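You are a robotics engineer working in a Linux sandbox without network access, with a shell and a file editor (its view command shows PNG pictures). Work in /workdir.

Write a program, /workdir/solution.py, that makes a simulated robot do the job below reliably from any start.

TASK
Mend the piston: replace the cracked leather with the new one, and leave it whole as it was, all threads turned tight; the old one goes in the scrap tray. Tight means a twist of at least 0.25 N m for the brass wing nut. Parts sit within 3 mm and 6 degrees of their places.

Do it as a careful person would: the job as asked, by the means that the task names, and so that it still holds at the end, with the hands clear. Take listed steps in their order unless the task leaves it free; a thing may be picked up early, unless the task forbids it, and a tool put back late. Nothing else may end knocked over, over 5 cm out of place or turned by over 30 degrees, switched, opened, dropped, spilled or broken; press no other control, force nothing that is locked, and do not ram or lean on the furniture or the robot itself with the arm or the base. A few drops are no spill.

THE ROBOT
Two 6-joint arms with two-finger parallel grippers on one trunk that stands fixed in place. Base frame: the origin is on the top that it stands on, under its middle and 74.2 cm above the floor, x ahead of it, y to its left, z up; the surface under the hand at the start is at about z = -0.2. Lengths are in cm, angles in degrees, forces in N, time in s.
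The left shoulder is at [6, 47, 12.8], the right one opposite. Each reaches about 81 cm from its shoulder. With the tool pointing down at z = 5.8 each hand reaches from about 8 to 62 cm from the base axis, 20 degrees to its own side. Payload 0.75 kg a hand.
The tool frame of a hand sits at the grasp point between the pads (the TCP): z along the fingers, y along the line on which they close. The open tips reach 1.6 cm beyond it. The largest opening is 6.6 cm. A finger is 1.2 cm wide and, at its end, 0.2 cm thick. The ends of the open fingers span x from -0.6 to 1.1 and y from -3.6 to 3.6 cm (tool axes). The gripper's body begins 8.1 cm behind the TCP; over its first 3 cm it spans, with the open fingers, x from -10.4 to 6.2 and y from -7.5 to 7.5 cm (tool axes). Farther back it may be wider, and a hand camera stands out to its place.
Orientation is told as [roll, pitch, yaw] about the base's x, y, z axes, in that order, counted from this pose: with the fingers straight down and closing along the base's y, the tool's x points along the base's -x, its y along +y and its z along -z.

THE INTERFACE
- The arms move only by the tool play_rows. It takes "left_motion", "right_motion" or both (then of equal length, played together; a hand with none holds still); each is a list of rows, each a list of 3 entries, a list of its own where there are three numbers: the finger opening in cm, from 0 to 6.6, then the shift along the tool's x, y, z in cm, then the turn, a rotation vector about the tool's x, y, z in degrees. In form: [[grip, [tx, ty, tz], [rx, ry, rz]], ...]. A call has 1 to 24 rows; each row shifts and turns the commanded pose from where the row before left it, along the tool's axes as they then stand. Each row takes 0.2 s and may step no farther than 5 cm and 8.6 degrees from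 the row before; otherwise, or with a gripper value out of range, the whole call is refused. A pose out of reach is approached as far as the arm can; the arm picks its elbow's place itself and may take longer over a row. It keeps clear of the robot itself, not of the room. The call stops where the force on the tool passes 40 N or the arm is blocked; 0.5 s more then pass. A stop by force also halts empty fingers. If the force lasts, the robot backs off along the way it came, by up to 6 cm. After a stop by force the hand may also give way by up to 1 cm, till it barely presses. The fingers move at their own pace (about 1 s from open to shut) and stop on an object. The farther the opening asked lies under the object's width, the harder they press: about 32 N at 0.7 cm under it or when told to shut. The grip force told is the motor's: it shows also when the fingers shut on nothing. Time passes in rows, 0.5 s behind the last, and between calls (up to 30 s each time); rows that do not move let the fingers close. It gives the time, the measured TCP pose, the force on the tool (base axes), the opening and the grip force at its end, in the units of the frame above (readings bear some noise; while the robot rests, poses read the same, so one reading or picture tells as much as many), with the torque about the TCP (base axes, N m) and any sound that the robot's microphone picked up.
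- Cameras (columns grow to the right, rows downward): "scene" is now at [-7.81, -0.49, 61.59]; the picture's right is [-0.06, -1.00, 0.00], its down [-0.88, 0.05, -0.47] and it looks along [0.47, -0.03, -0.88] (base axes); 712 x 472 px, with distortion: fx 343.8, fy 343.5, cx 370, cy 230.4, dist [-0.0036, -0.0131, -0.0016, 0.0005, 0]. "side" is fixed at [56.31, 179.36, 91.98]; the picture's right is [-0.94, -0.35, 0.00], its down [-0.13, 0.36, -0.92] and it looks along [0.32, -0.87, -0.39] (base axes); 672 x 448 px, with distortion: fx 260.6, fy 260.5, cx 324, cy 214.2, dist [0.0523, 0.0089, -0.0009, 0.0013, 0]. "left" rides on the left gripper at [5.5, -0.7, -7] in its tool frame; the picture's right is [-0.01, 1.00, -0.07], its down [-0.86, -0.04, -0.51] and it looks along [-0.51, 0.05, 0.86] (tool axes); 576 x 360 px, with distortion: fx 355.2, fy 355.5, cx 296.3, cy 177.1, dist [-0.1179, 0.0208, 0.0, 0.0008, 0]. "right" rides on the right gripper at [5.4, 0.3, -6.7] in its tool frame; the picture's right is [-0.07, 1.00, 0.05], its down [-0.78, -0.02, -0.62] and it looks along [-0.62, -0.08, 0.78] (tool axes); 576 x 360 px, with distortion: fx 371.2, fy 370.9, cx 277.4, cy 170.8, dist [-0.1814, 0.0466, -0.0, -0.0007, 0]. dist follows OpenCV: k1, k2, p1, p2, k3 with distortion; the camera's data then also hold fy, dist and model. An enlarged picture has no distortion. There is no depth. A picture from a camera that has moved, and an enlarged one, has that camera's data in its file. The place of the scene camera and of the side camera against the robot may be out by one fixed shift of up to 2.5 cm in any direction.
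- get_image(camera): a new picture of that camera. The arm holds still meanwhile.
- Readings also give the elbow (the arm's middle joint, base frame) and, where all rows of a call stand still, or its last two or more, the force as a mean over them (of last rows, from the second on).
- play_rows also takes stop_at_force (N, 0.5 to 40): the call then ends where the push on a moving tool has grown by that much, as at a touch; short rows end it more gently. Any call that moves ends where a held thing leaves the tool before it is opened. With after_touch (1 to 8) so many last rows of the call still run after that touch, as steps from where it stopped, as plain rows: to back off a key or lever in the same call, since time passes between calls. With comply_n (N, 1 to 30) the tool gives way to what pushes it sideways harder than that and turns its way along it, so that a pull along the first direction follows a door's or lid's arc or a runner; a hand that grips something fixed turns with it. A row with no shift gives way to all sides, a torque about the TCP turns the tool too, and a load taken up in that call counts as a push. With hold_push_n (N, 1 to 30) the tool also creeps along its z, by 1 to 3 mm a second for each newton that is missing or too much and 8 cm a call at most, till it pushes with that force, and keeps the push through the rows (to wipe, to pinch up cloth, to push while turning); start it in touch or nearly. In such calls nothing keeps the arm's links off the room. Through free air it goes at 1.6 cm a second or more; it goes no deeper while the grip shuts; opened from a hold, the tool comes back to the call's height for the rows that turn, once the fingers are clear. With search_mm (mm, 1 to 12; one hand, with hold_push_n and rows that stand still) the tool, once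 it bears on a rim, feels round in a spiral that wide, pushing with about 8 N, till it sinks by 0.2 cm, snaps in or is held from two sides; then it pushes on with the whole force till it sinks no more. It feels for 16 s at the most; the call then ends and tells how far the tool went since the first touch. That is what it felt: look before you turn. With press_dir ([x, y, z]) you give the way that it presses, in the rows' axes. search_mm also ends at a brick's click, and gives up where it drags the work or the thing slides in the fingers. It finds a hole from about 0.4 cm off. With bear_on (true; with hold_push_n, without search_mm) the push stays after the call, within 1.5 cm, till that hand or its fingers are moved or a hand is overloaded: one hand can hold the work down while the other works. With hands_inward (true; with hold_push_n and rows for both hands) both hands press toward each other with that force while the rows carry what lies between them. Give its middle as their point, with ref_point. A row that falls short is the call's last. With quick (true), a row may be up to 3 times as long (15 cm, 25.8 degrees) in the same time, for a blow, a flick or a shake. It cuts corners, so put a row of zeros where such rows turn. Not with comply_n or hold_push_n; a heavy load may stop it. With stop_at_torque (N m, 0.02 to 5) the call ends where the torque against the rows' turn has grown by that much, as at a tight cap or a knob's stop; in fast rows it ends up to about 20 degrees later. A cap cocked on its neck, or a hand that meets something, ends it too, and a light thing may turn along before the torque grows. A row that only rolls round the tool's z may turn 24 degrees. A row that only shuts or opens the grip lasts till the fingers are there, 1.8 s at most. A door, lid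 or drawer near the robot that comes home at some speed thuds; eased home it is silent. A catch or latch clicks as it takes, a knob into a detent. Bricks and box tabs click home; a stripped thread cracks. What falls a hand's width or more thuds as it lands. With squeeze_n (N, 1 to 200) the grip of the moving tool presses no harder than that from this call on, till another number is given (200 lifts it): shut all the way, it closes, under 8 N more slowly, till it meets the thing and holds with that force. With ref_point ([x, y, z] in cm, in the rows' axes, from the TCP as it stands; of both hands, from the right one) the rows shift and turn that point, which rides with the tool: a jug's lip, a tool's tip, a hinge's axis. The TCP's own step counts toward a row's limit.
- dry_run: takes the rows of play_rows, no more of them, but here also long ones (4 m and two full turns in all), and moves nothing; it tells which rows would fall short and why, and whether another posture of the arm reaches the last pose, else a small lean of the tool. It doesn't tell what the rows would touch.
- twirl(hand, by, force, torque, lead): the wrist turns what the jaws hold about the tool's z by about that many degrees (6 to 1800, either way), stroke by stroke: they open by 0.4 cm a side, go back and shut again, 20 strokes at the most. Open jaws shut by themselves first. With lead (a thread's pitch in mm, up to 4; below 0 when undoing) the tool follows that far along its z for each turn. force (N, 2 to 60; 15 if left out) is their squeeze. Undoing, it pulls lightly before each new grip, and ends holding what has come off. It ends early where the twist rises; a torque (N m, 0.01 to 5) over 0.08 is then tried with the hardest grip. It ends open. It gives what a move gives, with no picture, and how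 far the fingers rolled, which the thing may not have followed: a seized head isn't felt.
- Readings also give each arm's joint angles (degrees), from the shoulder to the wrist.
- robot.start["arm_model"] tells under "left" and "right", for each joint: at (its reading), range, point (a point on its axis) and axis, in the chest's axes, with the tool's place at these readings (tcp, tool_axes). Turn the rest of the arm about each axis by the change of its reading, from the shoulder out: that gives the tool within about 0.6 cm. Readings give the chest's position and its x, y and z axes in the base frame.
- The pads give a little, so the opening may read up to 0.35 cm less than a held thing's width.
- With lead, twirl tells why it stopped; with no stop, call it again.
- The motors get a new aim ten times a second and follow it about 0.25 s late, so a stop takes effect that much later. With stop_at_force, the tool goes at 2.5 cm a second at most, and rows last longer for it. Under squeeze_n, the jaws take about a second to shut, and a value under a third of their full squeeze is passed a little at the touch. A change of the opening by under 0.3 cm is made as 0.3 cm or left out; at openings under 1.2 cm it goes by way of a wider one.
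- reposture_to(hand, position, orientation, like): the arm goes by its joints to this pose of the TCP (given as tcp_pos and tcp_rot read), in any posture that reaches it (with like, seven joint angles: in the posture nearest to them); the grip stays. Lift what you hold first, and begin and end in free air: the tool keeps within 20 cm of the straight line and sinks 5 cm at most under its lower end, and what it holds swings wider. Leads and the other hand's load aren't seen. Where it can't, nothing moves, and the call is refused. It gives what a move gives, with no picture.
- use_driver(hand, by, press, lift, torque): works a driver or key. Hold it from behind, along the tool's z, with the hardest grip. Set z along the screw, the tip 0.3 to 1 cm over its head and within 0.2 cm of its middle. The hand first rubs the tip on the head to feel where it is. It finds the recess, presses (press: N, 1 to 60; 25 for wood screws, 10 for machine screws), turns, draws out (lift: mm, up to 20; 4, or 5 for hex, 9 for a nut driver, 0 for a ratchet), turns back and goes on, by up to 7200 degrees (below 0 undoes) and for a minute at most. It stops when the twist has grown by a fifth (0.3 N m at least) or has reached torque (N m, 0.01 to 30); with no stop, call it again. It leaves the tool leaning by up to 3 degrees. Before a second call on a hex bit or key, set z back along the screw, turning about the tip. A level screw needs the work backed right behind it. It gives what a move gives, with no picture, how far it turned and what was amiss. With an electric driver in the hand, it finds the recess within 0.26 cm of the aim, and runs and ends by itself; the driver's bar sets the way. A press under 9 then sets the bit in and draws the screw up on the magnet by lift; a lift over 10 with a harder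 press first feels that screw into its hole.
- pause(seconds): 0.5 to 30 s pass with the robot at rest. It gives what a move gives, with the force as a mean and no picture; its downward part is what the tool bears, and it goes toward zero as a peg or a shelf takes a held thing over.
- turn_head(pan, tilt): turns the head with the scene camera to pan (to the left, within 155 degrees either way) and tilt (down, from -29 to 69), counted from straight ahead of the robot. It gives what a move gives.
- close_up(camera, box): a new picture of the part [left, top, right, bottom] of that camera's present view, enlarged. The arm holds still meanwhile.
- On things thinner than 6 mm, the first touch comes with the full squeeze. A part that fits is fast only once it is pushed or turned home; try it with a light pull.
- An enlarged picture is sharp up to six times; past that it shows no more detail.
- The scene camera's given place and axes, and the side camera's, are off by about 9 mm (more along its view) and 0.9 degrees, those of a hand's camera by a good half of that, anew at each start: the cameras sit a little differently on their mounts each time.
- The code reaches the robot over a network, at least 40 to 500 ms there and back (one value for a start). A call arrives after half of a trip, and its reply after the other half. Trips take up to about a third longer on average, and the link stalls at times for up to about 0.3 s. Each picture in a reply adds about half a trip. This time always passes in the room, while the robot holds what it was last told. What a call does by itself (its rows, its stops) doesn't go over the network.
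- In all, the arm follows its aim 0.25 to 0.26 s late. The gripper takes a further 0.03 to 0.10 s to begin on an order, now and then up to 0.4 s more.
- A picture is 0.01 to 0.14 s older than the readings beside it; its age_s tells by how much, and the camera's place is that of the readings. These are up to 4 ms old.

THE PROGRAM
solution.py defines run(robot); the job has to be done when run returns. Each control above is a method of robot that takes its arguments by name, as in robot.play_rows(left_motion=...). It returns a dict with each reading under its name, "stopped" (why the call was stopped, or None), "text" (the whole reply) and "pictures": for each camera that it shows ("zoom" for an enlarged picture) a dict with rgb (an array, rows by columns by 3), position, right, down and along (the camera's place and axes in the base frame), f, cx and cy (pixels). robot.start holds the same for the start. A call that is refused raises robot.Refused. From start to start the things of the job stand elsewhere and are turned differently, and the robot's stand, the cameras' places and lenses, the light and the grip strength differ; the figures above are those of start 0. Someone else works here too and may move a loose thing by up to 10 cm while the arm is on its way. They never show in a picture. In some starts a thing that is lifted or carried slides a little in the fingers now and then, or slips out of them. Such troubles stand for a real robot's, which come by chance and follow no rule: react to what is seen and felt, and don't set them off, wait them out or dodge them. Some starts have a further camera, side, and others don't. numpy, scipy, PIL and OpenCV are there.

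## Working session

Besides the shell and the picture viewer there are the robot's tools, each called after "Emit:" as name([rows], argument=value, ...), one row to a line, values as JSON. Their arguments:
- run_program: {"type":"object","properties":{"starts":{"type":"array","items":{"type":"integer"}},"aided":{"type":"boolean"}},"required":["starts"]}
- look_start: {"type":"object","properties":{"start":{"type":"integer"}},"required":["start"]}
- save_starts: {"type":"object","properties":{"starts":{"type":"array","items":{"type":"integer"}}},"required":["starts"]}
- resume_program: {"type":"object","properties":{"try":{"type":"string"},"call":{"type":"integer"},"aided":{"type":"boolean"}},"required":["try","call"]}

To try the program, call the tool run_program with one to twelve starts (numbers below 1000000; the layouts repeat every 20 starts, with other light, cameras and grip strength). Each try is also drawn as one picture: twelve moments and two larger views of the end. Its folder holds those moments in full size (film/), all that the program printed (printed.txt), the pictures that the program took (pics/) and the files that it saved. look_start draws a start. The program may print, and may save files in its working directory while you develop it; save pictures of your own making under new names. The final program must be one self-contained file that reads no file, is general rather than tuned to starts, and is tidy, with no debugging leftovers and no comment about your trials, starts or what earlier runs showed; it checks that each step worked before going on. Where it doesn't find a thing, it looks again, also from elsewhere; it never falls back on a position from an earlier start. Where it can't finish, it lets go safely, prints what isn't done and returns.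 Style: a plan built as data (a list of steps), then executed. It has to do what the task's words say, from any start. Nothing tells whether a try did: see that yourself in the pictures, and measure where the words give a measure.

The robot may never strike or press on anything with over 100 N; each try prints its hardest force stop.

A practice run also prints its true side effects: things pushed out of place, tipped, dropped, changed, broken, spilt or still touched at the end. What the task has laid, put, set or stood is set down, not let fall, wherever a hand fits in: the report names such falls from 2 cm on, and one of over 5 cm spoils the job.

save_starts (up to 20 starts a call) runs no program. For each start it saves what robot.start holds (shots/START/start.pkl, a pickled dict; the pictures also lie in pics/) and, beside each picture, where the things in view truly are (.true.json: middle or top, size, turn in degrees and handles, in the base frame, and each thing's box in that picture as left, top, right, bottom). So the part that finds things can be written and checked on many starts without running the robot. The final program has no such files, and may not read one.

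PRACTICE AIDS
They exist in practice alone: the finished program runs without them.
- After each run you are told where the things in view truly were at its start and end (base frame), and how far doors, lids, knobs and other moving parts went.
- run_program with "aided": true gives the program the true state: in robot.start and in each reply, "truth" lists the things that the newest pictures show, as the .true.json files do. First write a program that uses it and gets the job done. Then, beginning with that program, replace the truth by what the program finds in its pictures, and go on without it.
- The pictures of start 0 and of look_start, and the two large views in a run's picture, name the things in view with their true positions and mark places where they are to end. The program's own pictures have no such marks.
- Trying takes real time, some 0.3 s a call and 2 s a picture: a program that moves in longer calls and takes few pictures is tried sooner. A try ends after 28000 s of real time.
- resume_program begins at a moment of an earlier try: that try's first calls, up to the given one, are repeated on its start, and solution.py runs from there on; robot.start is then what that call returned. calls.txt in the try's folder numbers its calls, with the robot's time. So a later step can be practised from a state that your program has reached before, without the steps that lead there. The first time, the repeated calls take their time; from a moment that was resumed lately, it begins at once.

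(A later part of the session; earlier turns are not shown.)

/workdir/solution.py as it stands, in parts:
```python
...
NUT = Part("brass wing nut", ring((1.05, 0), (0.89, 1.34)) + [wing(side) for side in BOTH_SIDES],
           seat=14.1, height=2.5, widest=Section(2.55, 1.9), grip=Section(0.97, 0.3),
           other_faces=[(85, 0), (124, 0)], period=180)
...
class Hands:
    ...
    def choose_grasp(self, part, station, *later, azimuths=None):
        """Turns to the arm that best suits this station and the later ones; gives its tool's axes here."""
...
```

```bash
cd /workdir && cat src/i_job.py
```

```text
# ---------------------------------------------------------------- the job

# Where, one after another, a part is tried on the rod's tip.
ASIDE = np.vstack([np.zeros((2, 3)),
                   0.12 * heading([0.0, 180, 90, 270]),
                   0.2 * heading([45.0, 225, 135, 315])])

# How a hand may lean to get at a part beside an obstacle.
LEANS = (0, 15, -15, 30, -30, 42)


@dataclass(frozen=True)
class Way:
    """A way to move a loose part, given by the hand's leans and the azimuths at which it may grasp."""
    before: float  # at the grasp
    after: float   # at the release
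    later: float   # the one for which the new place must have room
    azimuths: object = None


class Job:
    """The steps of the repair. Each begins from wherever its part is, so it can be tried again."""

    def __init__(self, robot):
        self.robot = robot
        self.bench = Bench()
        self.hands = Hands(robot, self.bench)
        self.eyes = Eyes(robot, self.bench, self.hands)
        self.turner = NutTurner(robot, self.bench, self.hands, self.eyes)

    # Taking.

    def take(self, part, *stations):
        """Takes the part, with a grasp that also serves at the stations."""
        if part is NUT and part in self.bench.stack:
            self.turner.unscrew()
        elif part in self.bench.stack:
            self.take_off_rod(part, *stations)
        elif part in self.bench.lying:
            self.pick_up(part, *stations)
        elif part is not self.hands.held:
            raise Trouble(f"the {part.name} is nowhere in sight")

    def take_off_rod(self, part, *stations):
        bench, hands = self.bench, self.hands
        low, high = bench.over_rod(part)
        axes = hands.choose_grasp(part, (low, high), *stations)
        hands.travel(tips_at(high, axes))
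        rod = self.eyes.see_rod(hands.arm.look())
        bench.stack.remove(part)
        hands.reach_for(part, part.grip, rod @ bench.level(part.seat), axes)
        short = hands.arm.feel_to(shifted(hands.arm.tool, norm(high - low) * rod[:3, 2]), 0.5, 25)
        hands.state("lifted", rod)  #dev
        hands.check_grip()
        if short > 0.8:
            raise Trouble(f"the {part.name} sticks on the rod")

    def pick_up(self, part, *stations):
        bench, hands = self.bench, self.hands
        for _ in range(10):
            place = bench.lying[part]
            if place[2, 2] < 0.8:
                self.tip_over(part)
                continue
            low, high = bench.over_place(part, place[:3, 3])
            flats = bearing(place[:3, 0]) + np.array([-FLAT, FLAT, 180 - FLAT, 180 + FLAT])
            try:
                axes = hands.choose_grasp(part, (low, high), *stations, azimuths=flats if part is NUT else None)
            except NoRoom:
                self.shift(part)
                continue
            hands.travel(tips_at(high, axes))
            if self.eyes.see_lying(part):
                self.lift(part, part.grip, axes)
                return bench.any_face.discard(part)
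        raise Trouble(f"the {part.name} does not come to lie upright and within reach")

    def lift(self, part, section, axes, deeper=0.0):
        hands = self.hands
        hands.reach_for(part, section, self.bench.lying[part], axes, deeper)
        del self.bench.lying[part]
        hands.arm.rise(4)
        hands.check_grip()

    def tip_over(self, part):
        """Tips a part that lies on another face toward upright, or moves it to where that can be done."""
        axis = self.bench.lying[part][:3, 2]
        tilt, facing = angle_between(axis, UP), np.array([bearing(axis)])
        ways = [Way(-42, 64, 64)] if tilt > 145 else [
            Way(min(95 - tilt, 0), 62, 62, facing), Way(np.clip(tilt - 82, 0, 42), -50, -50, facing + 180)]
        moves = [[Way(lean, lean, 1.25 * way.before, way.azimuths) for way in ways] for lean in LEANS]
        self.shift(part, ways, *moves)

    def shift(self, part, *choices):
        """Takes a loose part to a free spot, by the easiest way of the first choice
        that there is room for, or else by any grasp."""
        bench, hands = self.bench, self.hands
        place = bench.lying[part]
        middle = apply(place, part.widest.height * bench.size * UP)
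        for ways in (*choices, *([Way(lean, lean, lean)] for lean in LEANS)):
            cost, azimuth, arm, way = min((
                (*hands.best_azimuth(arm, way.before, part, middle, middle + 4 * UP, way.azimuths), arm, way)
                for way, arm in product(ways, hands.nearest_first(middle))), key=first)
            if cost < 50:
                break
        else:
            raise NoRoom(part)
        trace("  tip", arm.name, way, azimuth - bearing(middle - arm.shoulder), cost)  #dev
        hands.use(arm)
        arm.opening, axes = OPEN, tool_axes(azimuth, way.before)
        hands.travel(tips_at(middle - 4.5 * axes[:, 2], axes))
        if self.eyes.see_lying(part):
            deeper = min((middle - bench.ground(middle))[2] - 0.1, 1) if place[2, 2] > -0.8 else 0
            self.lift(part, part.widest, axes, deeper)
            self.let_settle(part, way.after, way.later)

    # Putting.

    def let_settle(self, part, lean, later):
        """Leaves the held part on a free spot with the hand at that lean, and looks how it comes to lie."""
        bench, hands = self.bench, self.hands
        spot = self.free_spot(lean, later)
        _, azimuth = hands.best_azimuth(hands.arm, later, part, *bench.over_place(part, spot))
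        goal = tips_at(spot, tool_axes(azimuth, lean))
        goal = shifted(goal, (bench.table - apply(goal, hands.outside())[:, 2].min()) * UP)
        hands.travel(shifted(goal, 3 * UP))
        self.lower(part, goal)
        hands.park()
        self.eyes.find(part)

    def free_spot(self, *leans):
        """A bare place on the table for the held part, with room for the hand at these leans."""
        bench, hands, part = self.bench, self.hands, self.hands.held
        obstacles, choices = bench.obstacles(), []
        for point in lattice(np.arange(5.0, 45, 1.5), np.arange(-33.0, 34, 1.5), [bench.table]):
            away = norm((point - hands.arm.shoulder)[:2]) - 20 * np.sin(np.radians(leans[0]))
            if 21 < away < 46 and norm(point - bench.tray_floor) > 8:
                room = clearance(point[None] + 0.5 * UP, obstacles) - part.radius
                from_rod = norm(point - bench.foot)
                crowding = max(6 - room, 0) ** 2 + 0.3 * max(14 - min(from_rod, norm(point)), 0) ** 2
                choices.append((crowding + 0.1 * from_rod + 0.1 * max(25 - away, 0) ** 2, point))
        best = (np.inf, None)
        for cost, point in sorted(choices, key=first):
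            if cost + 2 < best[0]:
                cost += hands.best_azimuth(hands.arm, leans[-1], part, *bench.over_place(part, point))[0]
                best = min(best, (cost, point), key=first)
        if best[1] is None:
            raise Trouble(f"there is no free spot for the {part.name}")
        return best[1]

    def hover(self, point):
        """Carries the held part over the point; gives the hand's azimuth and a picture from there."""
        hands = self.hands
        station = self.bench.over_place(hands.held, point)
        _, azimuth = hands.best_azimuth(hands.arm, hands.lean, hands.held, *station)
        hands.travel(hands.carrying(pose(point + 4 * UP), azimuth))
        hands.check_grip()
        view = hands.arm.look()
        with suppress(Trouble):  # it can be set down by feel alone
            self.eyes.see_hold(view)
        return azimuth, view

    def peel_off(self, leather):
        """Where the leather clings to the held part, presses its edge on the table till it lies flat."""
        bench, hands = self.bench, self.hands
        spot = self.free_spot(hands.lean)
        for tilt, force in ((14, 16), (-12, 28), (12, 36), (-12, 36)):
            azimuth, view = self.hover(spot)
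            if not self.eyes.see_clinging(view, leather):
                return
            bench.stack.clear()
            bench.lying[leather] = pose(spot)
            height = 0.4 + hands.held.radius * np.sin(np.radians(abs(tilt)))
            tilted = pose(spot + height * UP, rot(tilt * heading(azimuth)))
            goal = tilted @ hands.carrying(np.eye(4), azimuth)
            hands.arm.follow(hands.arm.line(shifted(goal, 1.5 * UP)))
            hands.arm.feel_to(shifted(goal, -(force - 12) / 5 * UP), force=force)
            hands.state("peeled")  #dev
            hands.arm.rise(3)
        raise Trouble(f"the {leather.name} clings to the {hands.held.name}")

    def set_down(self, part, point):
        azimuth, _ = self.hover(point)
        self.lower(part, self.hands.carrying(pose(point - 0.35 * UP), azimuth))
        self.eyes.see_lying(part)

    def lower(self, part, goal):
        """Lowers the tool to the goal, at which the part stands, and leaves the part there."""
        hands, arm = self.hands, self.hands.arm
        short = arm.feel_to(goal, 0.5, 12)
        hands.state(f"down {short:.2f}")  #dev
        hands.check_grip()
        if short > 1.0:
            raise Trouble(f"something is in the way of the {part.name}")
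        place = arm.tool @ hands.hold
        self.bench.lying[part] = pose(place[:3, 3], rot_z(bearing(place[:3, 0])))
        hands.release(arm.width + 1.2)
        arm.rise(4)
        arm.opening = OPEN

    def thread_on(self, part, azimuth, depths):
        """Lowers the held part by these depths onto the rod's tip; where the tip misses its
        hole, it tries again a little to the side. Gives the piston's pose."""
        bench, hands, arm = self.bench, self.hands, self.hands.arm
        hands.travel(hands.carrying(bench.piston @ bench.level(ROD_TOP + 0.8), azimuth))
        for aside in ASIDE @ rot_z(azimuth).T:
            view = arm.look()
            self.eyes.see_hold(view)
            rod = self.eyes.see_rod(view)
            on_tip = shifted(hands.carrying(rod @ bench.level(ROD_TOP), azimuth), aside)
            arm.settle(shifted(on_tip, 0.55 * UP), across=0.07, upright=0.25)
            for depth in depths:
                short = arm.feel_to(shifted(on_tip, -depth * UP), 0.2, 25)
                hands.state(f"enter {depth} {short:.2f} {((inverse(rod) @ arm.tool @ hands.hold)[:3, 3] @ rot_z(azimuth - bearing(rod[:3, 0])))[:2]}", rod)  #dev
                if short > 0.4:
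                    break
            else:
                return rod
            arm.follow(arm.line(shifted(on_tip, 0.8 * UP)))
        raise Trouble(f"the {part.name} does not go onto the rod")

    def true_up(self, part, rod):
        """Turns the part on its seat to stand as it did at first, where it has rolled in the fingers."""
        arm = self.hands.arm
        support, turn = self.eyes.see_seated(arm.look(), rod, part)
        turn = wrap(turn, part.period)
        if support > FOUND and abs(turn) > 2:
            arm.follow(arm.line(rod @ pose(axes=rot_z(-turn)) @ inverse(rod) @ arm.tool), free=False)

    # The steps.

    def clear_view(self):
        for self.hands.arm in self.hands.arms:
            self.hands.arm.look()
            self.hands.arm.reset_aim()
            self.hands.park()

    def find_leaflet(self):
        if not self.eyes.find_leaflet():
            print("No leaflet is in sight.")

    def find_piston(self):
        self.hands.park()
        self.eyes.find_piston()
        self.eyes.calibrate()
        self.hands.park()
        self.eyes.align_head()

    def find_spare(self):
        self.eyes.review()
        if NEW_LEATHER not in self.bench.lying:
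            raise Trouble("the new leather is nowhere in sight")

    def lay_aside(self, part):
        if part not in self.bench.lying:
            self.take(part)
            self.set_down(part, self.free_spot(self.hands.lean))

    def take_out_of(self, part, leather):
        self.take(part)
        self.peel_off(leather)
        self.lay_aside(part)

    def scrap(self, part):
        if not self.in_tray(part):
            self.take(part, self.bench.over_place(part, self.bench.tray_floor))
            self.set_down(part, self.bench.tray_floor)
            if not self.in_tray(part):
                raise Trouble(f"the {part.name} is not in the tray")

    def in_tray(self, part):
        if part in self.bench.lying:
            self.eyes.find_tray()
            self.eyes.find(part)
        return part in self.bench.lying and self.bench.in_tray(self.bench.lying[part][:3, 3])

    def mount(self, part):
        bench, hands = self.bench, self.hands
        if part in bench.stack:
            return
        self.take(part, bench.over_rod(part))
        as_it_was = bearing(bench.piston[:3, 0]) + bearing(hands.hold[1]) - 90
        _, azimuth = hands.best_azimuth(hands.arm, hands.lean, part, *bench.over_rod(part),
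                                        as_it_was + np.arange(0, 360, part.period) if part.period else None)
        rod = self.thread_on(part, azimuth, (0.6, 1.2))
        seated = hands.carrying(rod @ bench.level(part.seat - 0.3), azimuth)
        clear = hands.carrying(rod @ bench.level(ROD_TOP + 1), azimuth)
        short = hands.arm.feel_to(seated, 0.5)
        hands.state(f"seated {short:.2f}", rod)  #dev
        if short > 0.8:
            raise Trouble(f"the {part.name} sticks on the rod")
        if part.period:
            self.true_up(part, rod)
        hands.release()
        hands.arm.follow(hands.arm.line(clear))
        view = hands.arm.look()
        bench.stack.append(part)
        if self.eyes.see_seated(view, self.eyes.see_rod(view), part)[0] < SEEN:
            bench.stack.remove(part)
            raise Trouble(f"the {part.name} is not seen on its seat")

    def fasten(self, nut):
        bench, hands = self.bench, self.hands
        if nut not in bench.stack:
            self.take(nut, bench.over_rod(nut))
            azimuth = bearing(bench.foot - hands.arm.shoulder) + 90 * (hands.lean < 4)
            self.turner.catch_thread(self.thread_on(nut, azimuth, [0.6]))
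        self.turner.screw_down()

    def withdraw(self):
        self.hands.park()

    # When a step fails.

    def back_off(self):
        """Brings the hand up into free air, with its part if that is loose and still well held."""
        bench, hands, arm = self.bench, self.hands, self.hands.arm
        part, tips = hands.held, apply(arm.tool, PAD)
        at_rod = norm((tips - bench.piston[:3, 3])[:2]) < 5
        if part is None or part in bench.stack or not hands.gripping():
            hands.release(max(arm.width + 1.2, arm.opening))
            if part:
                bench.any_face.add(part)
            if part and not at_rod:
                bench.lying[part] = pose([*tips[:2], bench.table])
        top = bench.over_rod(FOLLOWER)[1][2] if at_rod else bench.table + 4
        clear = shifted(arm.tool, (top - tips[2]) * UP)
        if tips[2] < top - 0.3 and arm.feel_to(clear, 0.5, 25) > 1 and at_rod:
            hands.release()  # the part sticks on the rod
            arm.feel_to(clear, 0.5, 25)
        if hands.held is None:
            arm.grip(OPEN)

    def empty_hand(self):
        if self.hands.held:
            lean = 0 if self.hands.askew else self.hands.lean
            self.let_settle(self.hands.held, lean, lean)

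    def attempt(self, step):
        """Does the step, taking stock and trying again where it fails; tells whether it is done."""
        for count in range(ATTEMPTS):
            try:
                if count and "tray" in self.bench.standing:
                    self.back_off()
                    self.eyes.review()
                if self.hands.held and (count > 1 or self.hands.askew):  # for a fresh grip
                    self.empty_hand()
                step.action(self, *step.parts)
                return True
            except (Trouble, self.robot.Refused) as trouble:
                trace("TROUBLE", trouble)  #dev
                print(f"{step.title}: {trouble}")
        return False

    def give_up(self):
        """Lets go safely and withdraws, as far as that is possible."""
        letting_go = [self.back_off, self.empty_hand] if self.hands.held else []
        for action in (*letting_go, self.hands.park):
            with suppress(Trouble, self.robot.Refused):
                action()


@dataclass(frozen=True)
class Step:
    title: str
    action: object
    parts: tuple = ()


ATTEMPTS = 8
PLAN = [
    Step("clear the view", Job.clear_view),
    Step("find the leaflet, to keep clear of it", Job.find_leaflet),
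    Step("find and measure the piston", Job.find_piston),
    Step("find the tray and the new leather", Job.find_spare),
    Step("unscrew the wing nut", Job.lay_aside, (NUT,)),
    Step("take off the spacer", Job.lay_aside, (SPACER,)),
    Step("take off the valve guard", Job.lay_aside, (GUARD,)),
    Step("take off the rubber valve", Job.lay_aside, (VALVE,)),
    Step("take off the follower", Job.take_out_of, (FOLLOWER, OLD_LEATHER)),
    Step("put the cracked leather in the tray", Job.scrap, (OLD_LEATHER,)),
    Step("put on the new leather", Job.mount, (NEW_LEATHER,)),
    Step("put on the follower", Job.mount, (FOLLOWER,)),
    Step("put on the rubber valve", Job.mount, (VALVE,)),
    Step("put on the valve guard", Job.mount, (GUARD,)),
    Step("put on the spacer", Job.mount, (SPACER,)),
    Step("screw the wing nut on tight", Job.fasten, (NUT,)),
    Step("check that the cracked leather is still in the tray", Job.scrap, (OLD_LEATHER,)),
    Step("take the hands away", Job.withdraw),
]


def run(robot):
    job = Job(robot)
    for index, step in enumerate(PLAN):
        if step_hook(job, step.action, step.parts): continue  #dev
        if not job.attempt(step):
            job.give_up()
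            print("Not done: " + "; ".join(left.title for left in PLAN[index:]))
            return
    print("The piston is mended.")
```

```bash
cd /workdir && python - <<'E'
p='src/i_job.py'
s=open(p).read()
old="""                axes = hands.choose_grasp(part, (low, high), *stations, azimuths=flats if part is NUT else None)
"""
new="""                axes = hands.choose_grasp(part, (low, high), *stations,
                                          azimuths=flats if part is NUT else None)
"""
assert s.count(old)==1
open(p,'w').write(s.replace(old,new))
E
cp -r src tmp/src_v9; python build.py final; awk 'length>110' solution.py; python tmp/unused.py; grep -n -i "trace\|#dev\|truth\|hook\|\.state(\|open(\|pickle\|start [0-9]\|TODO\|debug" solution.py; python -m pyflakes solution.py 2>/dev/null
```

```text
1982 lines
unused def run
unused local edges eye
undefined set()
```

```bash
cd /workdir && sed -n 1,590p solution.py
```

```text
"""Mends a pump's piston: takes the wing nut and the stacked parts off the rod, puts the cracked
leather in the scrap tray, stacks the new leather and the parts again, and tightens the nut.

Things are found by fitting the edges of their shapes to the pictures. The arms are soft, so each
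fine move is aimed by the camera of the hand that makes it. PLAN, at the end, lists the steps.
"""

from contextlib import suppress
from dataclasses import dataclass
from functools import cache
from itertools import product
from operator import itemgetter

import cv2
import numpy as np
from scipy import ndimage
from scipy.optimize import least_squares
from scipy.spatial.transform import Rotation

# ---------------------------------------------------------------- poses
# Lengths are in cm, angles in degrees; a pose is a 4 x 4 matrix.

UP = np.array([0.0, 0.0, 1.0])
TOOL_DOWN = np.diag([-1.0, 1.0, -1.0])
norm = np.linalg.norm
first = itemgetter(0)


def unit(v):
    return v / np.maximum(norm(v, axis=-1, keepdims=True), 1e-12)


def rot(vector):
    return cv2.Rodrigues(np.radians(np.asarray(vector, float)))[0]


def rot_y(angle):
    return rot([0, angle, 0])


def rot_z(angle):
    return rot([0, 0, angle])


def rotvec(matrix):
    return Rotation.from_matrix(matrix).as_rotvec(degrees=True)


def pose(position=(0, 0, 0), axes=np.eye(3)):
    result = np.eye(4)
    result[:3, :3], result[:3, 3] = axes, position
    return result


def inverse(frame):
    return np.linalg.inv(frame)


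def apply(frame, points):
    return np.asarray(points, float) @ frame[:3, :3].T + frame[:3, 3]


def scaled(frame, size):
    return frame @ np.diag([size, size, size, 1.0])


def rigid(frame):
    """The pose without its stretch."""
    return pose(frame[:3, 3], Rotation.from_matrix(unit(frame[:3, :3].T).T).as_matrix())


def on_axis(frame):
    """The pose reduced to its height and its turn about z."""
    return pose(frame[2, 3] * UP, rot_z(bearing(frame[:3, 0])))


def shifted(frame, shift):
    return pose(frame[:3, 3] + shift, frame[:3, :3])


def twisted(frame, twist):
    """The pose moved by a shift and a rotation vector along its own axes,
    and stretched along them by the three shares that may follow."""
    return frame @ pose(twist[:3], rot(twist[3:6]) * (1 + np.r_[twist[6:], 0, 0, 0][:3]))


def twist_between(start, end):
    step = inverse(start) @ end
    return np.r_[step[:3, 3], rotvec(step[:3, :3])]


def wrap(angle, period=360.0):
    return (angle + period / 2) % period - period / 2


def bearing(vector):
    return np.degrees(np.arctan2(vector[1], vector[0]))


def heading(angle):
    angle = np.radians(angle)
    return np.stack([np.cos(angle), np.sin(angle), np.zeros_like(angle)], -1)


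def angle_between(a, b):
    return np.degrees(np.arccos(np.clip(unit(a) @ unit(b), -1, 1)))


def swing(a, b):
    """The least rotation that takes direction a to direction b."""
    return rot(unit(np.cross(a, b)) * angle_between(a, b))


# ---------------------------------------------------------------- solids
# A solid gives points on the edges that a camera may see, with their
# directions, and tells which points it hides from a camera.

class Lathe:
    """A solid of revolution, given by its closed outline of (radius, height)."""

    def __init__(self, *outline, spacing=0.2):
        self.outline = np.array(outline, float)
        self.steps = np.roll(self.outline, -1, 0) - self.outline
        points, tangents = [], []
        for radius, height in self.outline:
            if radius > 0:
                count = max(20, int(2 * np.pi * round(radius, 1) / spacing))
                angles = np.arange(count) * 360 / count
                points.append(radius * heading(angles) + height * UP)
                tangents.append(heading(angles + 90))
        self.rims = np.vstack(points), np.vstack(tangents)
        self.flanks = np.array([
            [*(corner + step * share), step[0] / step[1]]
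            for corner, step in zip(self.outline, self.steps) if abs(step[1]) > 0.25
            for share in np.linspace(0.2, 0.8, max(2, int(abs(round(step[1], 1)) / spacing)))])

    def edges(self, eye):
        radius, height, slope = self.flanks.T
        cosine = (radius + slope * (eye[2] - height)) / max(norm(eye[:2]), 1e-6)
        seen = abs(cosine) < 0.98
        points, tangents = [self.rims[0]], [self.rims[1]]
        for side in (1, -1):
            out = heading(bearing(eye) + side * np.degrees(np.arccos(cosine[seen])))
            points.append(out * radius[seen, None] + height[seen, None] * UP)
            tangents.append(unit(out * slope[seen, None] + UP))
        return np.vstack(points), np.vstack(tangents)

    def hides(self, points, eye):
        ray = unit(eye - points)
        climb = np.where(abs(ray[:, 2:]) < 1e-5, 1e-5, ray[:, 2:])
        start = (self.outline[:, 1] - points[:, 2:]) / climb
        rate = self.steps[:, 1] / climb
        pp = (points[:, :2] ** 2).sum(1)[:, None]
        pr = (points[:, :2] * ray[:, :2]).sum(1)[:, None]
        rr = (ray[:, :2] ** 2).sum(1)[:, None]
        radius, growth = self.outline[:, 0], self.steps[:, 0]
        a = rr * rate ** 2 - growth ** 2 + 1e-12
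        b = pr * rate + rr * start * rate - radius * growth
        square = b * b - a * (pp + 2 * pr * start + rr * start ** 2 - radius ** 2)
        hidden = np.zeros(len(points), bool)
        for sign in (1, -1):
            share = (-b + sign * np.sqrt(np.maximum(square, 0))) / a
            hidden |= ((square > 0) & (share > 0) & (share < 1)
                       & (start + share * rate > 0.04)).any(1)
        return hidden


class Prism:
    """A convex solid between two polygons with matching corners."""

    def __init__(self, front, back, spacing=0.35):
        front, back = np.array(front, float), np.array(back, float)
        after = np.roll(np.arange(len(front)), -1)
        points, tangents = [], []
        for a, b in zip(np.vstack([front, back, front]),
                        np.vstack([front[after], back[after], back])):
            count = max(1, int(round(norm(b - a), 1) / spacing))
            points.append(a + np.outer((np.arange(count) + 1) / (count + 1), b - a))
            tangents.append(np.tile(unit(b - a), (count, 1)))
        self.rims = np.vstack(points), np.vstack(tangents)
        self.corners = np.vstack([front, back])
        anchors = np.vstack([front, front[:1], back[:1]])
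        normals = unit(np.vstack([np.cross(front[after] - front, back - front)] + [
            np.cross(face[1] - face[0], face[2] - face[0]) for face in (front, back)]))
        outward = np.sign(((anchors - self.corners.mean(0)) * normals).sum(1))
        self.normals = normals * outward[:, None]
        self.offsets = (anchors * self.normals).sum(1)

    def edges(self, eye):
        return self.rims

    def distance(self, points):
        """No more than the distance of the nearest of the points; below zero inside."""
        return (points @ self.normals.T - self.offsets).max(1).min()

    def hides(self, points, eye):
        towards = unit(eye - points) @ self.normals.T + 1e-9
        reach = (self.offsets - 0.005 - points @ self.normals.T) / towards
        enter = np.where(towards < 0, reach, 0).max(1)
        return np.where(towards > 0, reach, np.inf).min(1) > np.maximum(enter, 0)


def block(x, y, z):
    """A box, given by its three ranges."""
    floor = [(x[0], y[0]), (x[1], y[0]), (x[1], y[1]), (x[0], y[1])]
    return Prism(*([(*corner, height) for corner in floor] for height in z))


@cache
def drum(radius, bottom, top, slant=0):
    """A many-sided prism round a cylinder, whose top may be shifted along x."""
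    corners = 1.02 * radius * heading(np.arange(0, 360, 22.5))
    return Prism(corners + [0, 0, bottom], corners + [slant, 0, top], spacing=9)


def visible_edges(bodies, screens=()):
    """The edge points of bodies, each (solids, pose in the camera), that neither they
    nor the screens hide: points and directions in each body's frame, and its index."""
    everything = [(solids, inverse(frame)) for solids, frame in (*bodies, *screens)]
    found = [(*solid.edges(everything[index][1][:3, 3]), index)
             for index, (solids, _) in enumerate(bodies) for solid in solids]
    points = np.vstack([f[0] for f in found])
    tangents = np.vstack([f[1] for f in found])
    owner = np.concatenate([np.full(len(f[0]), f[2]) for f in found])
    in_camera = np.vstack([apply(bodies[f[2]][1], f[0]) for f in found])
    seen = np.flatnonzero(in_camera[:, 2] > 0.7 * norm(in_camera[:, :2], axis=1) + 0.5)
    for solids, back in everything:
        for solid in solids:
            seen = seen[~solid.hides(apply(back, in_camera[seen]), back[:3, 3])]
    return points[seen], tangents[seen], owner[seen]


# ---------------------------------------------------------------- pictures

class View:
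    """A picture with its camera's data."""

    def __init__(self, picture, correction=np.eye(4)):
        self.rgb = np.ascontiguousarray(picture["rgb"], np.uint8)
        self.height, self.width = self.rgb.shape[:2]
        axes = np.array([picture[name] for name in ("right", "down", "along")], float).T
        self.told = pose(picture["position"], Rotation.from_matrix(axes).as_matrix())
        self.frame = correction @ self.told
        self.focal = np.array([picture["f"], picture.get("fy") or picture["f"]], float)
        self.centre = np.array([picture["cx"], picture["cy"]], float) - 0.5
        self.dist = np.zeros(5) if picture.get("dist") is None else np.array(picture["dist"], float)
        self.tone = cv2.GaussianBlur(np.log(self.rgb.astype(np.float32) + 25), (0, 0), 0.8)
        self.covered = np.zeros((self.height, self.width), np.uint8)

    def project(self, points):
        """Pixels of points given in the camera's frame."""
        flat = points[..., :2] / np.maximum(points[..., 2:], 0.1)
        k1, k2, p1, p2, k3 = self.dist
        x, y = flat[..., :1], flat[..., 1:]
        rr = np.minimum(x * x + y * y, 2.0)
        skew = np.concatenate([2 * p1 * x * y + p2 * (rr + 2 * x * x),
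                               2 * p2 * x * y + p1 * (rr + 2 * y * y)], -1)
        return self.centre + self.focal * (flat * (1 + rr * (k1 + rr * (k2 + rr * k3))) + skew)

    def rays(self, pixels):
        """Directions, in the camera's frame, in which the pixels look."""
        pixels = np.asarray(pixels, float)
        rays = np.concatenate([(pixels - self.centre) / self.focal,
                               np.ones_like(pixels[..., :1])], -1)
        for _ in range(12):
            rays[..., :2] += (pixels - self.project(rays)) / self.focal
        return unit(rays)

    def pixels(self, points):
        """Pixels of points given in the base frame."""
        return self.project(apply(inverse(self.frame), points))

    def cover(self, bodies):
        """Marks what lies behind these convex bodies as out of sight."""
        for solids, frame in moved(inverse(self.frame), bodies):
            for solid in solids:
                points = apply(frame, np.vstack([solid.corners, solid.rims[0]]))
                if points[:, 2].max() > 0.5:
                    hull = cv2.convexHull(self.project(points[points[:, 2] > 0.5]).round().astype(np.int32))
                    cv2.fillConvexPoly(self.covered, hull, 1)
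                    cv2.polylines(self.covered, [hull], True, 1, 6)

    def shows(self, pixels, border=3):
        x, y = np.round(np.moveaxis(pixels, -1, 0)).astype(int)
        inside = (x >= border) & (y >= border) & (x < self.width - border) & (y < self.height - border)
        return inside & (self.covered[y.clip(0, self.height - 1), x.clip(0, self.width - 1)] == 0)

    def sample(self, image, pixels):
        return cv2.remap(image, pixels.astype(np.float32), None, cv2.INTER_LINEAR,
                         borderMode=cv2.BORDER_REPLICATE)

    def outline(self, bodies, screens=()):
        """Visible edge points of the bodies, their owners, pixels and normals in the picture."""
        points, tangents, owner = visible_edges(bodies, screens)
        pixels = self.project(placed(bodies, points, owner))
        along = self.project(placed(bodies, points + 0.01 * tangents, owner)) - pixels
        keep = self.shows(pixels)
        return points[keep], owner[keep], pixels[keep], unit(along[keep, ::-1] * [1, -1])

    def edge_strength(self, pixels, normals, reach):
        """How clearly (0 to 1) an edge crosses each normal, at offsets along it."""
        offsets = np.arange(-reach - 1, reach + 1.1, 0.5)
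        line = pixels[:, None] + offsets[:, None] * normals[:, None]
        aside = normals[:, None, ::-1] * [1.2, -1.2]
        left, middle, right = (self.sample(self.tone, line + k * aside) for k in (-1, 0, 1))
        mean = (left + middle + right) / 3
        across = norm(mean[:, 2:] - mean[:, :-2], axis=2)
        askew = norm(right - left, axis=2)[:, 2:-2] / 2.4
        before, here, after = across[:, :-2], across[:, 1:-1], across[:, 2:]
        peak = (here >= before) & (here > after)
        where = offsets[2:-2] + peak * 0.25 * (after - before) / np.maximum(2 * here - before - after, 1e-6)
        return where, peak * here ** 2 / (here ** 2 + 0.06 ** 2 + 6 * askew ** 2)

    def confirms(self, pixels, normals):
        """How well (0 to 1) the picture shows an edge at each of the pixels."""
        if not len(pixels):
            return np.zeros(0)
        where, strength = self.edge_strength(pixels, normals, 3)
        return (strength * np.exp(-0.5 * where ** 2)).max(1)

    def support(self, bodies, screens=()):
        """For each body, how well (0 to 1) the picture shows its edges, and how many are in sight."""
        _, owner, pixels, normals = self.outline(bodies, screens)
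        counts = np.bincount(owner, minlength=len(bodies))
        return np.bincount(owner, self.confirms(pixels, normals), len(bodies)) / np.maximum(counts, 8), counts

    def least_support(self, bodies):
        """The support of the bodies' edges in the direction in which it is weakest."""
        _, _, pixels, normals = self.outline(bodies)
        weights = (normals @ heading(np.arange(0.0, 180, 15))[:, :2].T) ** 4
        return (self.confirms(pixels, normals) @ weights / (weights.sum(0) + 1)).min()


def placed(bodies, points, owner):
    frames = np.array([frame for _, frame in bodies])[owner]
    return np.einsum("nij,nj->ni", frames[:, :3, :3], points) + frames[:, :3, 3]


def fit_edges(views, arrange, spread, start=None, slacks=(3, 2.5, 2, 1.5, 1.2, 1, 0.8, 0.8)):
    """Adjusts parameters till the bodies' edges lie on the edges in the pictures.

    arrange(parameters) gives (bodies, screens) for each view. The parameters are expected
    within about spread of zero. Gives them and their covariance."""
    spread = np.asarray(spread, float)
    values = np.zeros(len(spread)) if start is None else np.array(start, float)
    for slack in slacks:
        layout = arrange(values)
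        nudged = [arrange(values + nudge) for nudge in np.diag(spread * 1e-3)]
        slopes, wheres, strengths = [], [], []
        for index, (view, (bodies, screens)) in enumerate(zip(views, layout)):
            points, owner, pixels, normals = view.outline(bodies, screens)
            if len(points):
                where, strength = view.edge_strength(pixels, normals, np.ceil(3 * slack + 1))
                wheres.append(where)
                strengths.append(strength)
                slopes.append(np.stack([
                    ((view.project(placed(other[index][0], points, owner)) - pixels) * normals).sum(1)
                    for other in nudged], 1) * 1e3)
        if not slopes:
            return values, np.diag(spread ** 2)
        slope, where, strength = np.vstack(slopes), np.vstack(wheres), np.vstack(strengths)
        step = np.zeros(len(spread))
        for _ in range(6):
            match = strength ** 2 * np.exp(-0.5 * ((where - (slope @ step)[:, None]) / slack) ** 2)
            total = match.sum(1)
            aim = (match * where).sum(1) / (total + 1e-9)
            weight = total / (total + 0.1) / (1.5 * slack) ** 2
            normal = slope.T @ (slope * weight[:, None]) + np.eye(len(spread))
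            step = np.linalg.solve(normal, slope.T @ (weight * aim) - values / spread)
        values = values + step * spread
    return values, np.linalg.inv(normal) * np.outer(spread, spread)


class EdgeSearch:
    """Slides an outline over a picture to find where it matches the edges."""
    BINS = 12

    def __init__(self, view, blur=3):
        self.view = view
        dx, dy = (cv2.Sobel(view.tone, cv2.CV_32F, *order) / 8 for order in ((1, 0), (0, 1)))
        xx, xy, yy = (dx * dx).sum(2), (dx * dy).sum(2), (dy * dy).sum(2)
        self.maps = []
        for c, s, _ in heading(np.arange(self.BINS) * 180 / self.BINS):
            across = c * c * xx + 2 * c * s * xy + s * s * yy
            clear = (across / (across + 0.05 ** 2 + 10 * (xx + yy - across))).astype(np.float32)
            clear[view.covered > 0] = 0
            clear = cv2.dilate(clear, cv2.getStructuringElement(cv2.MORPH_ELLIPSE, (blur, blur)))
            self.maps.append(clear)
        clutter = np.mean(self.maps, 0)
        self.maps = [cv2.GaussianBlur(clear - 0.7 * clutter, (0, 0), blur / 4) for clear in self.maps]

    def scores(self, pixels, normals, reach):
        """The match for every shift of up to reach pixels, as rows by columns."""
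        side = 2 * reach + 1
        total = np.zeros((side, side), np.float32)
        bins = np.round(bearing(normals.T) * self.BINS / 180).astype(int) % self.BINS
        for (x, y), index in zip(np.round(pixels).astype(int) - reach, bins):
            patch = self.maps[index][max(y, 0):max(y + side, 0), max(x, 0):max(x + side, 0)]
            top, left = max(-y, 0), max(-x, 0)
            total[top:top + patch.shape[0], left:left + patch.shape[1]] += patch
        return total / max(len(pixels), 20)

    def best(self, bodies, reach, screens=()):
        """The best match within reach: its score and the camera's turn that brings it about."""
        points, tangents, owner = visible_edges(bodies, screens)
        if len(points) < 10:
            return 0.0, np.eye(4)
        points, tangents, owner = (a[::1 + len(a) // 400] for a in (points, tangents, owner))
        pixels = self.view.project(placed(bodies, points, owner))
        along = self.view.project(placed(bodies, points + 0.01 * tangents, owner)) - pixels
        scores = self.scores(pixels, along[:, ::-1] * [1, -1], reach)
        shift = np.array(np.unravel_index(scores.argmax(), scores.shape))[::-1] - reach
        middle = np.clip(pixels.mean(0), 0, [self.view.width, self.view.height])
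        return scores.max(), pose(axes=swing(*self.view.rays([middle, middle + shift])))


def locate(view, model, guesses, spread, reach, screens=()):
    """Finds a thing, made of (solids, pose in its frame), near one of the guessed poses; it may
    lie up to reach pixels off in its own xy plane. Gives the picture's support and the pose."""
    to_camera = inverse(view.frame)
    screens = moved(to_camera, screens)
    search, matches = EdgeSearch(view, 5), []
    for guess in guesses:
        guess = to_camera @ guess
        score, turn = search.best(moved(guess, model), reach, screens)
        ray, normal = apply(turn, guess[:3, 3]), guess[:3, 2]
        depth = np.clip((guess[:3, 3] @ normal) / (ray @ normal), 0.6, 1.6)
        matches.append((score, pose(ray * depth, guess[:3, :3])))
    fits = []
    for _, guess in sorted(matches, key=first)[-2:]:
        twist, _ = fit_edges([view], lambda t: [(moved(twisted(guess, t), model), screens)], spread)
        found = twisted(guess, twist)
        support, counts = view.support(moved(found, model), screens)
        fits.append((support @ counts / max(counts.sum(), 30), view.frame @ found))
    return max(fits, key=first)


def moved(frame, bodies):
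    return [(solids, frame @ own) for solids, own in bodies]


# ---------------------------------------------------------------- shapes
# The piston's shapes are nominal; their common size factor is measured.

BORE = 0.54
ROD_TOP = 15.6
BOTH_SIDES = (1, -1)


@dataclass(frozen=True)
class Section:
    """A place at which a part can be gripped."""
    radius: float
    height: float  # of the fingertips over the part's underside


@dataclass(frozen=True, eq=False)
class Part:
    """A part of the piston. Its frame sits in the middle of its underside, z up."""
    name: str
    solids: list
    seat: float        # height of its underside on the piston
    height: float
    widest: Section
    grip: Section
    other_faces: list  # (tilt, spin) with which it can lie, other than upright
    period: int = 0    # the turn after which it looks the same; 0 if it is plain round

    @property
    def radius(self):
        return self.widest.radius

    @property
    def points(self):
        return np.vstack([solid.rims[0] for solid in self.solids])

    @property
    def turns(self):
        """The turns about z that are worth trying in a search."""
        return range(0, self.period or 1, 12)


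def ring(*outside):
    return [Lathe((BORE, 0), *outside, (BORE, outside[-1][1]))]


def wing(side):
    outline = [(0.8, 0), (2.3, 1.19), (2.54, 1.9), (2.09, 2.5), (1.42, 2.31), (0.8, 1.26)]
    return Prism(*([(side * x, y, z) for x, z in outline] for y in (-0.22, 0.22)), spacing=0.2)


def port(angle):
    corners = 0.28 * heading(np.arange(0.0, 360, 45)) + 1.355 * heading(angle)
    return Prism(corners + 2.2 * UP, corners + 2.4 * UP)


def stand():
    """The bolted foot with its clamp, and the rod with its flange."""
    hexagon = heading(np.arange(30.0, 360, 60))
    solids = [block((-5.1, 5.1), (-3.5, 3.5), (0, 0.58)),
              Lathe((0, 3.94), (0.8, 3.94), (0.8, 6.78), (2.5, 6.78), (2.5, 7.5), (0.5, 7.5),
                    (0.5, ROD_TOP - 0.2), (0.4, ROD_TOP), (0, ROD_TOP))]
    for y in BOTH_SIDES:
        solids.append(block((-3.48, 3.48), (0.2 * y, 2.16 * y), (0.58, 3.94)))
        for x in BOTH_SIDES:
            solids.append(Prism(*(0.58 * hexagon + [4.28 * x, 2.645 * y, z]
                                  for z in (0.58, 0.95)), spacing=0.25))
            solids.append(Prism(*(0.66 * hexagon[:, [0, 2, 1]] + [2.24 * x, out * y, 2.32]
                                  for out in (2.16, 2.71)), spacing=0.25))
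    return solids


STAND = stand()
CUP = ring((2.68, 0), (2.8, 1.6), (2.5, 1.6), (2.44, 0.42))
PORTS = [port(angle) for angle in np.arange(0.0, 360, 60)]
OLD_LEATHER, NEW_LEATHER = (
    Part(name, CUP, seat=7.5, height=1.6, widest=Section(2.8, 0.9), grip=Section(2.79, 0.55),
         other_faces=[(20, 0), (86, 0), (180, 0)])
    for name in ("cracked leather", "new leather"))
FOLLOWER = Part("brass follower", ring((2.2, 0), (2.2, 0.86), (1.88, 0.86), (1.88, 2.4)) + PORTS,
                seat=7.9, height=2.4, widest=Section(2.2, 0.6), grip=Section(1.9, 1.65),
                other_faces=[(102, 0), (180, 0)], period=60)
VALVE = Part("red rubber valve", ring((2.13, 0), (2.13, 0.43), (1.09, 0.43), (1.09, 1.3)),
             seat=10.3, height=1.3, widest=Section(2.13, 0.5), grip=Section(1.09, 0.63),
             other_faces=[(20, 0), (90, 0), (180, 0)])
GUARD = Part("steel valve guard", ring((1.1, 0), (1.1, 0.51), (2.09, 0.51), (2.09, 1.4)),
             seat=11.6, height=1.4, widest=Section(2.09, 0.9), grip=Section(2.09, 0.55),
             other_faces=[(90, 0), (180, 0)])
SPACER = Part("white spacer", ring((1.14, 0), (1.14, 1.1)),
              seat=13.0, height=1.1, widest=Section(1.14, 0.4), grip=Section(1.14, 0.28),
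              other_faces=[(90, 0)])
NUT = Part("brass wing nut", ring((1.05, 0), (0.89, 1.34)) + [wing(side) for side in BOTH_SIDES],
           seat=14.1, height=2.5, widest=Section(2.55, 1.9), grip=Section(0.97, 0.3),
           other_faces=[(85, 0), (124, 0)], period=180)
LEATHERS = [OLD_LEATHER, NEW_LEATHER]
PARTS = [*LEATHERS, FOLLOWER, VALVE, GUARD, SPACER, NUT]


def finger(side, back):
    """A finger of a shut hand in the tool's frame, from its tip to z = back."""
    sections = []
    for z in (1.6, back):
        x0, x1, y0, y1 = [-0.15, 0.845, 0, 0.152] + (1.6 - z) * np.array([-0.352, 0.199, 0.096, 0.444])
        sections.append([(x0, side * y0, z), (x1, side * y0, z), (x1, side * y1, z), (x0, side * y1, z)])
    solid = Prism(*sections, spacing=0.08)
    solid.rims = tuple(rim[solid.rims[0][:, 2] > back + 0.01] for rim in solid.rims)
    return solid


OPEN = 6.6
PAD = np.array([0.35, 0, 1.6])
FINGER_ENDS = [[finger(side, -1.5)] for side in BOTH_SIDES]
FINGERS = [[finger(side, -6), block((0, 3.1), (0.4 * side, 2.8 * side), (-6, -3.2))]
           for side in BOTH_SIDES]


def finger_bodies(pair, tool, width):
    return [(solids, tool @ pose([0, side * width / 2, 0])) for solids, side in zip(pair, BOTH_SIDES)]


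def lattice(xs, ys, zs):
    return np.array(list(product(xs, ys, zs)), float)


def grid(x, y, zs):
    """Points at most 1.5 cm apart over the ranges of x and y, at the heights zs."""
    return lattice(*(np.linspace(a, b, 2 + int(abs(b - a) / 1.5)) for a, b in (x, y)), zs)


GRIPPER_BODY = np.vstack([grid((-3.5, 3), (-7.5, 7.5), (-8.1, -13)),
                          grid((-10.8, -5), (-2.3, 2.3), (-9, -12, -15)),
                          grid((4.5, 7), (-1.8, 1.8), (-6.3, -10)),
                          lattice(range(-4, 5, 2), range(-4, 5, 2), range(-25, -14, 2))])
FOREARM = lattice((-3, 3), (-3, 0, 3), range(10, 32, 2))  # from the elbow on


def hand_points(width):
    """Points on the outside of a hand, in the tool's frame."""
    sections = [((-0.2, 0.9), 0.2, 1.6), ((-0.7, 1.2), 0.9, 0), ((-1.3, 1.5), 1.6, -1.5),
                ((-2, 3.1), 2.8, -3.8), ((-3, 3.1), 2.8, -6)]
    one_finger = np.vstack([grid(x, (width / 2, width / 2 + thick), [z]) for x, thick, z in sections])
    return np.vstack([GRIPPER_BODY, one_finger, one_finger * [1, -1, 1]])


# ---------------------------------------------------------------- arms

class Trouble(Exception):
    """A step did not work."""
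```

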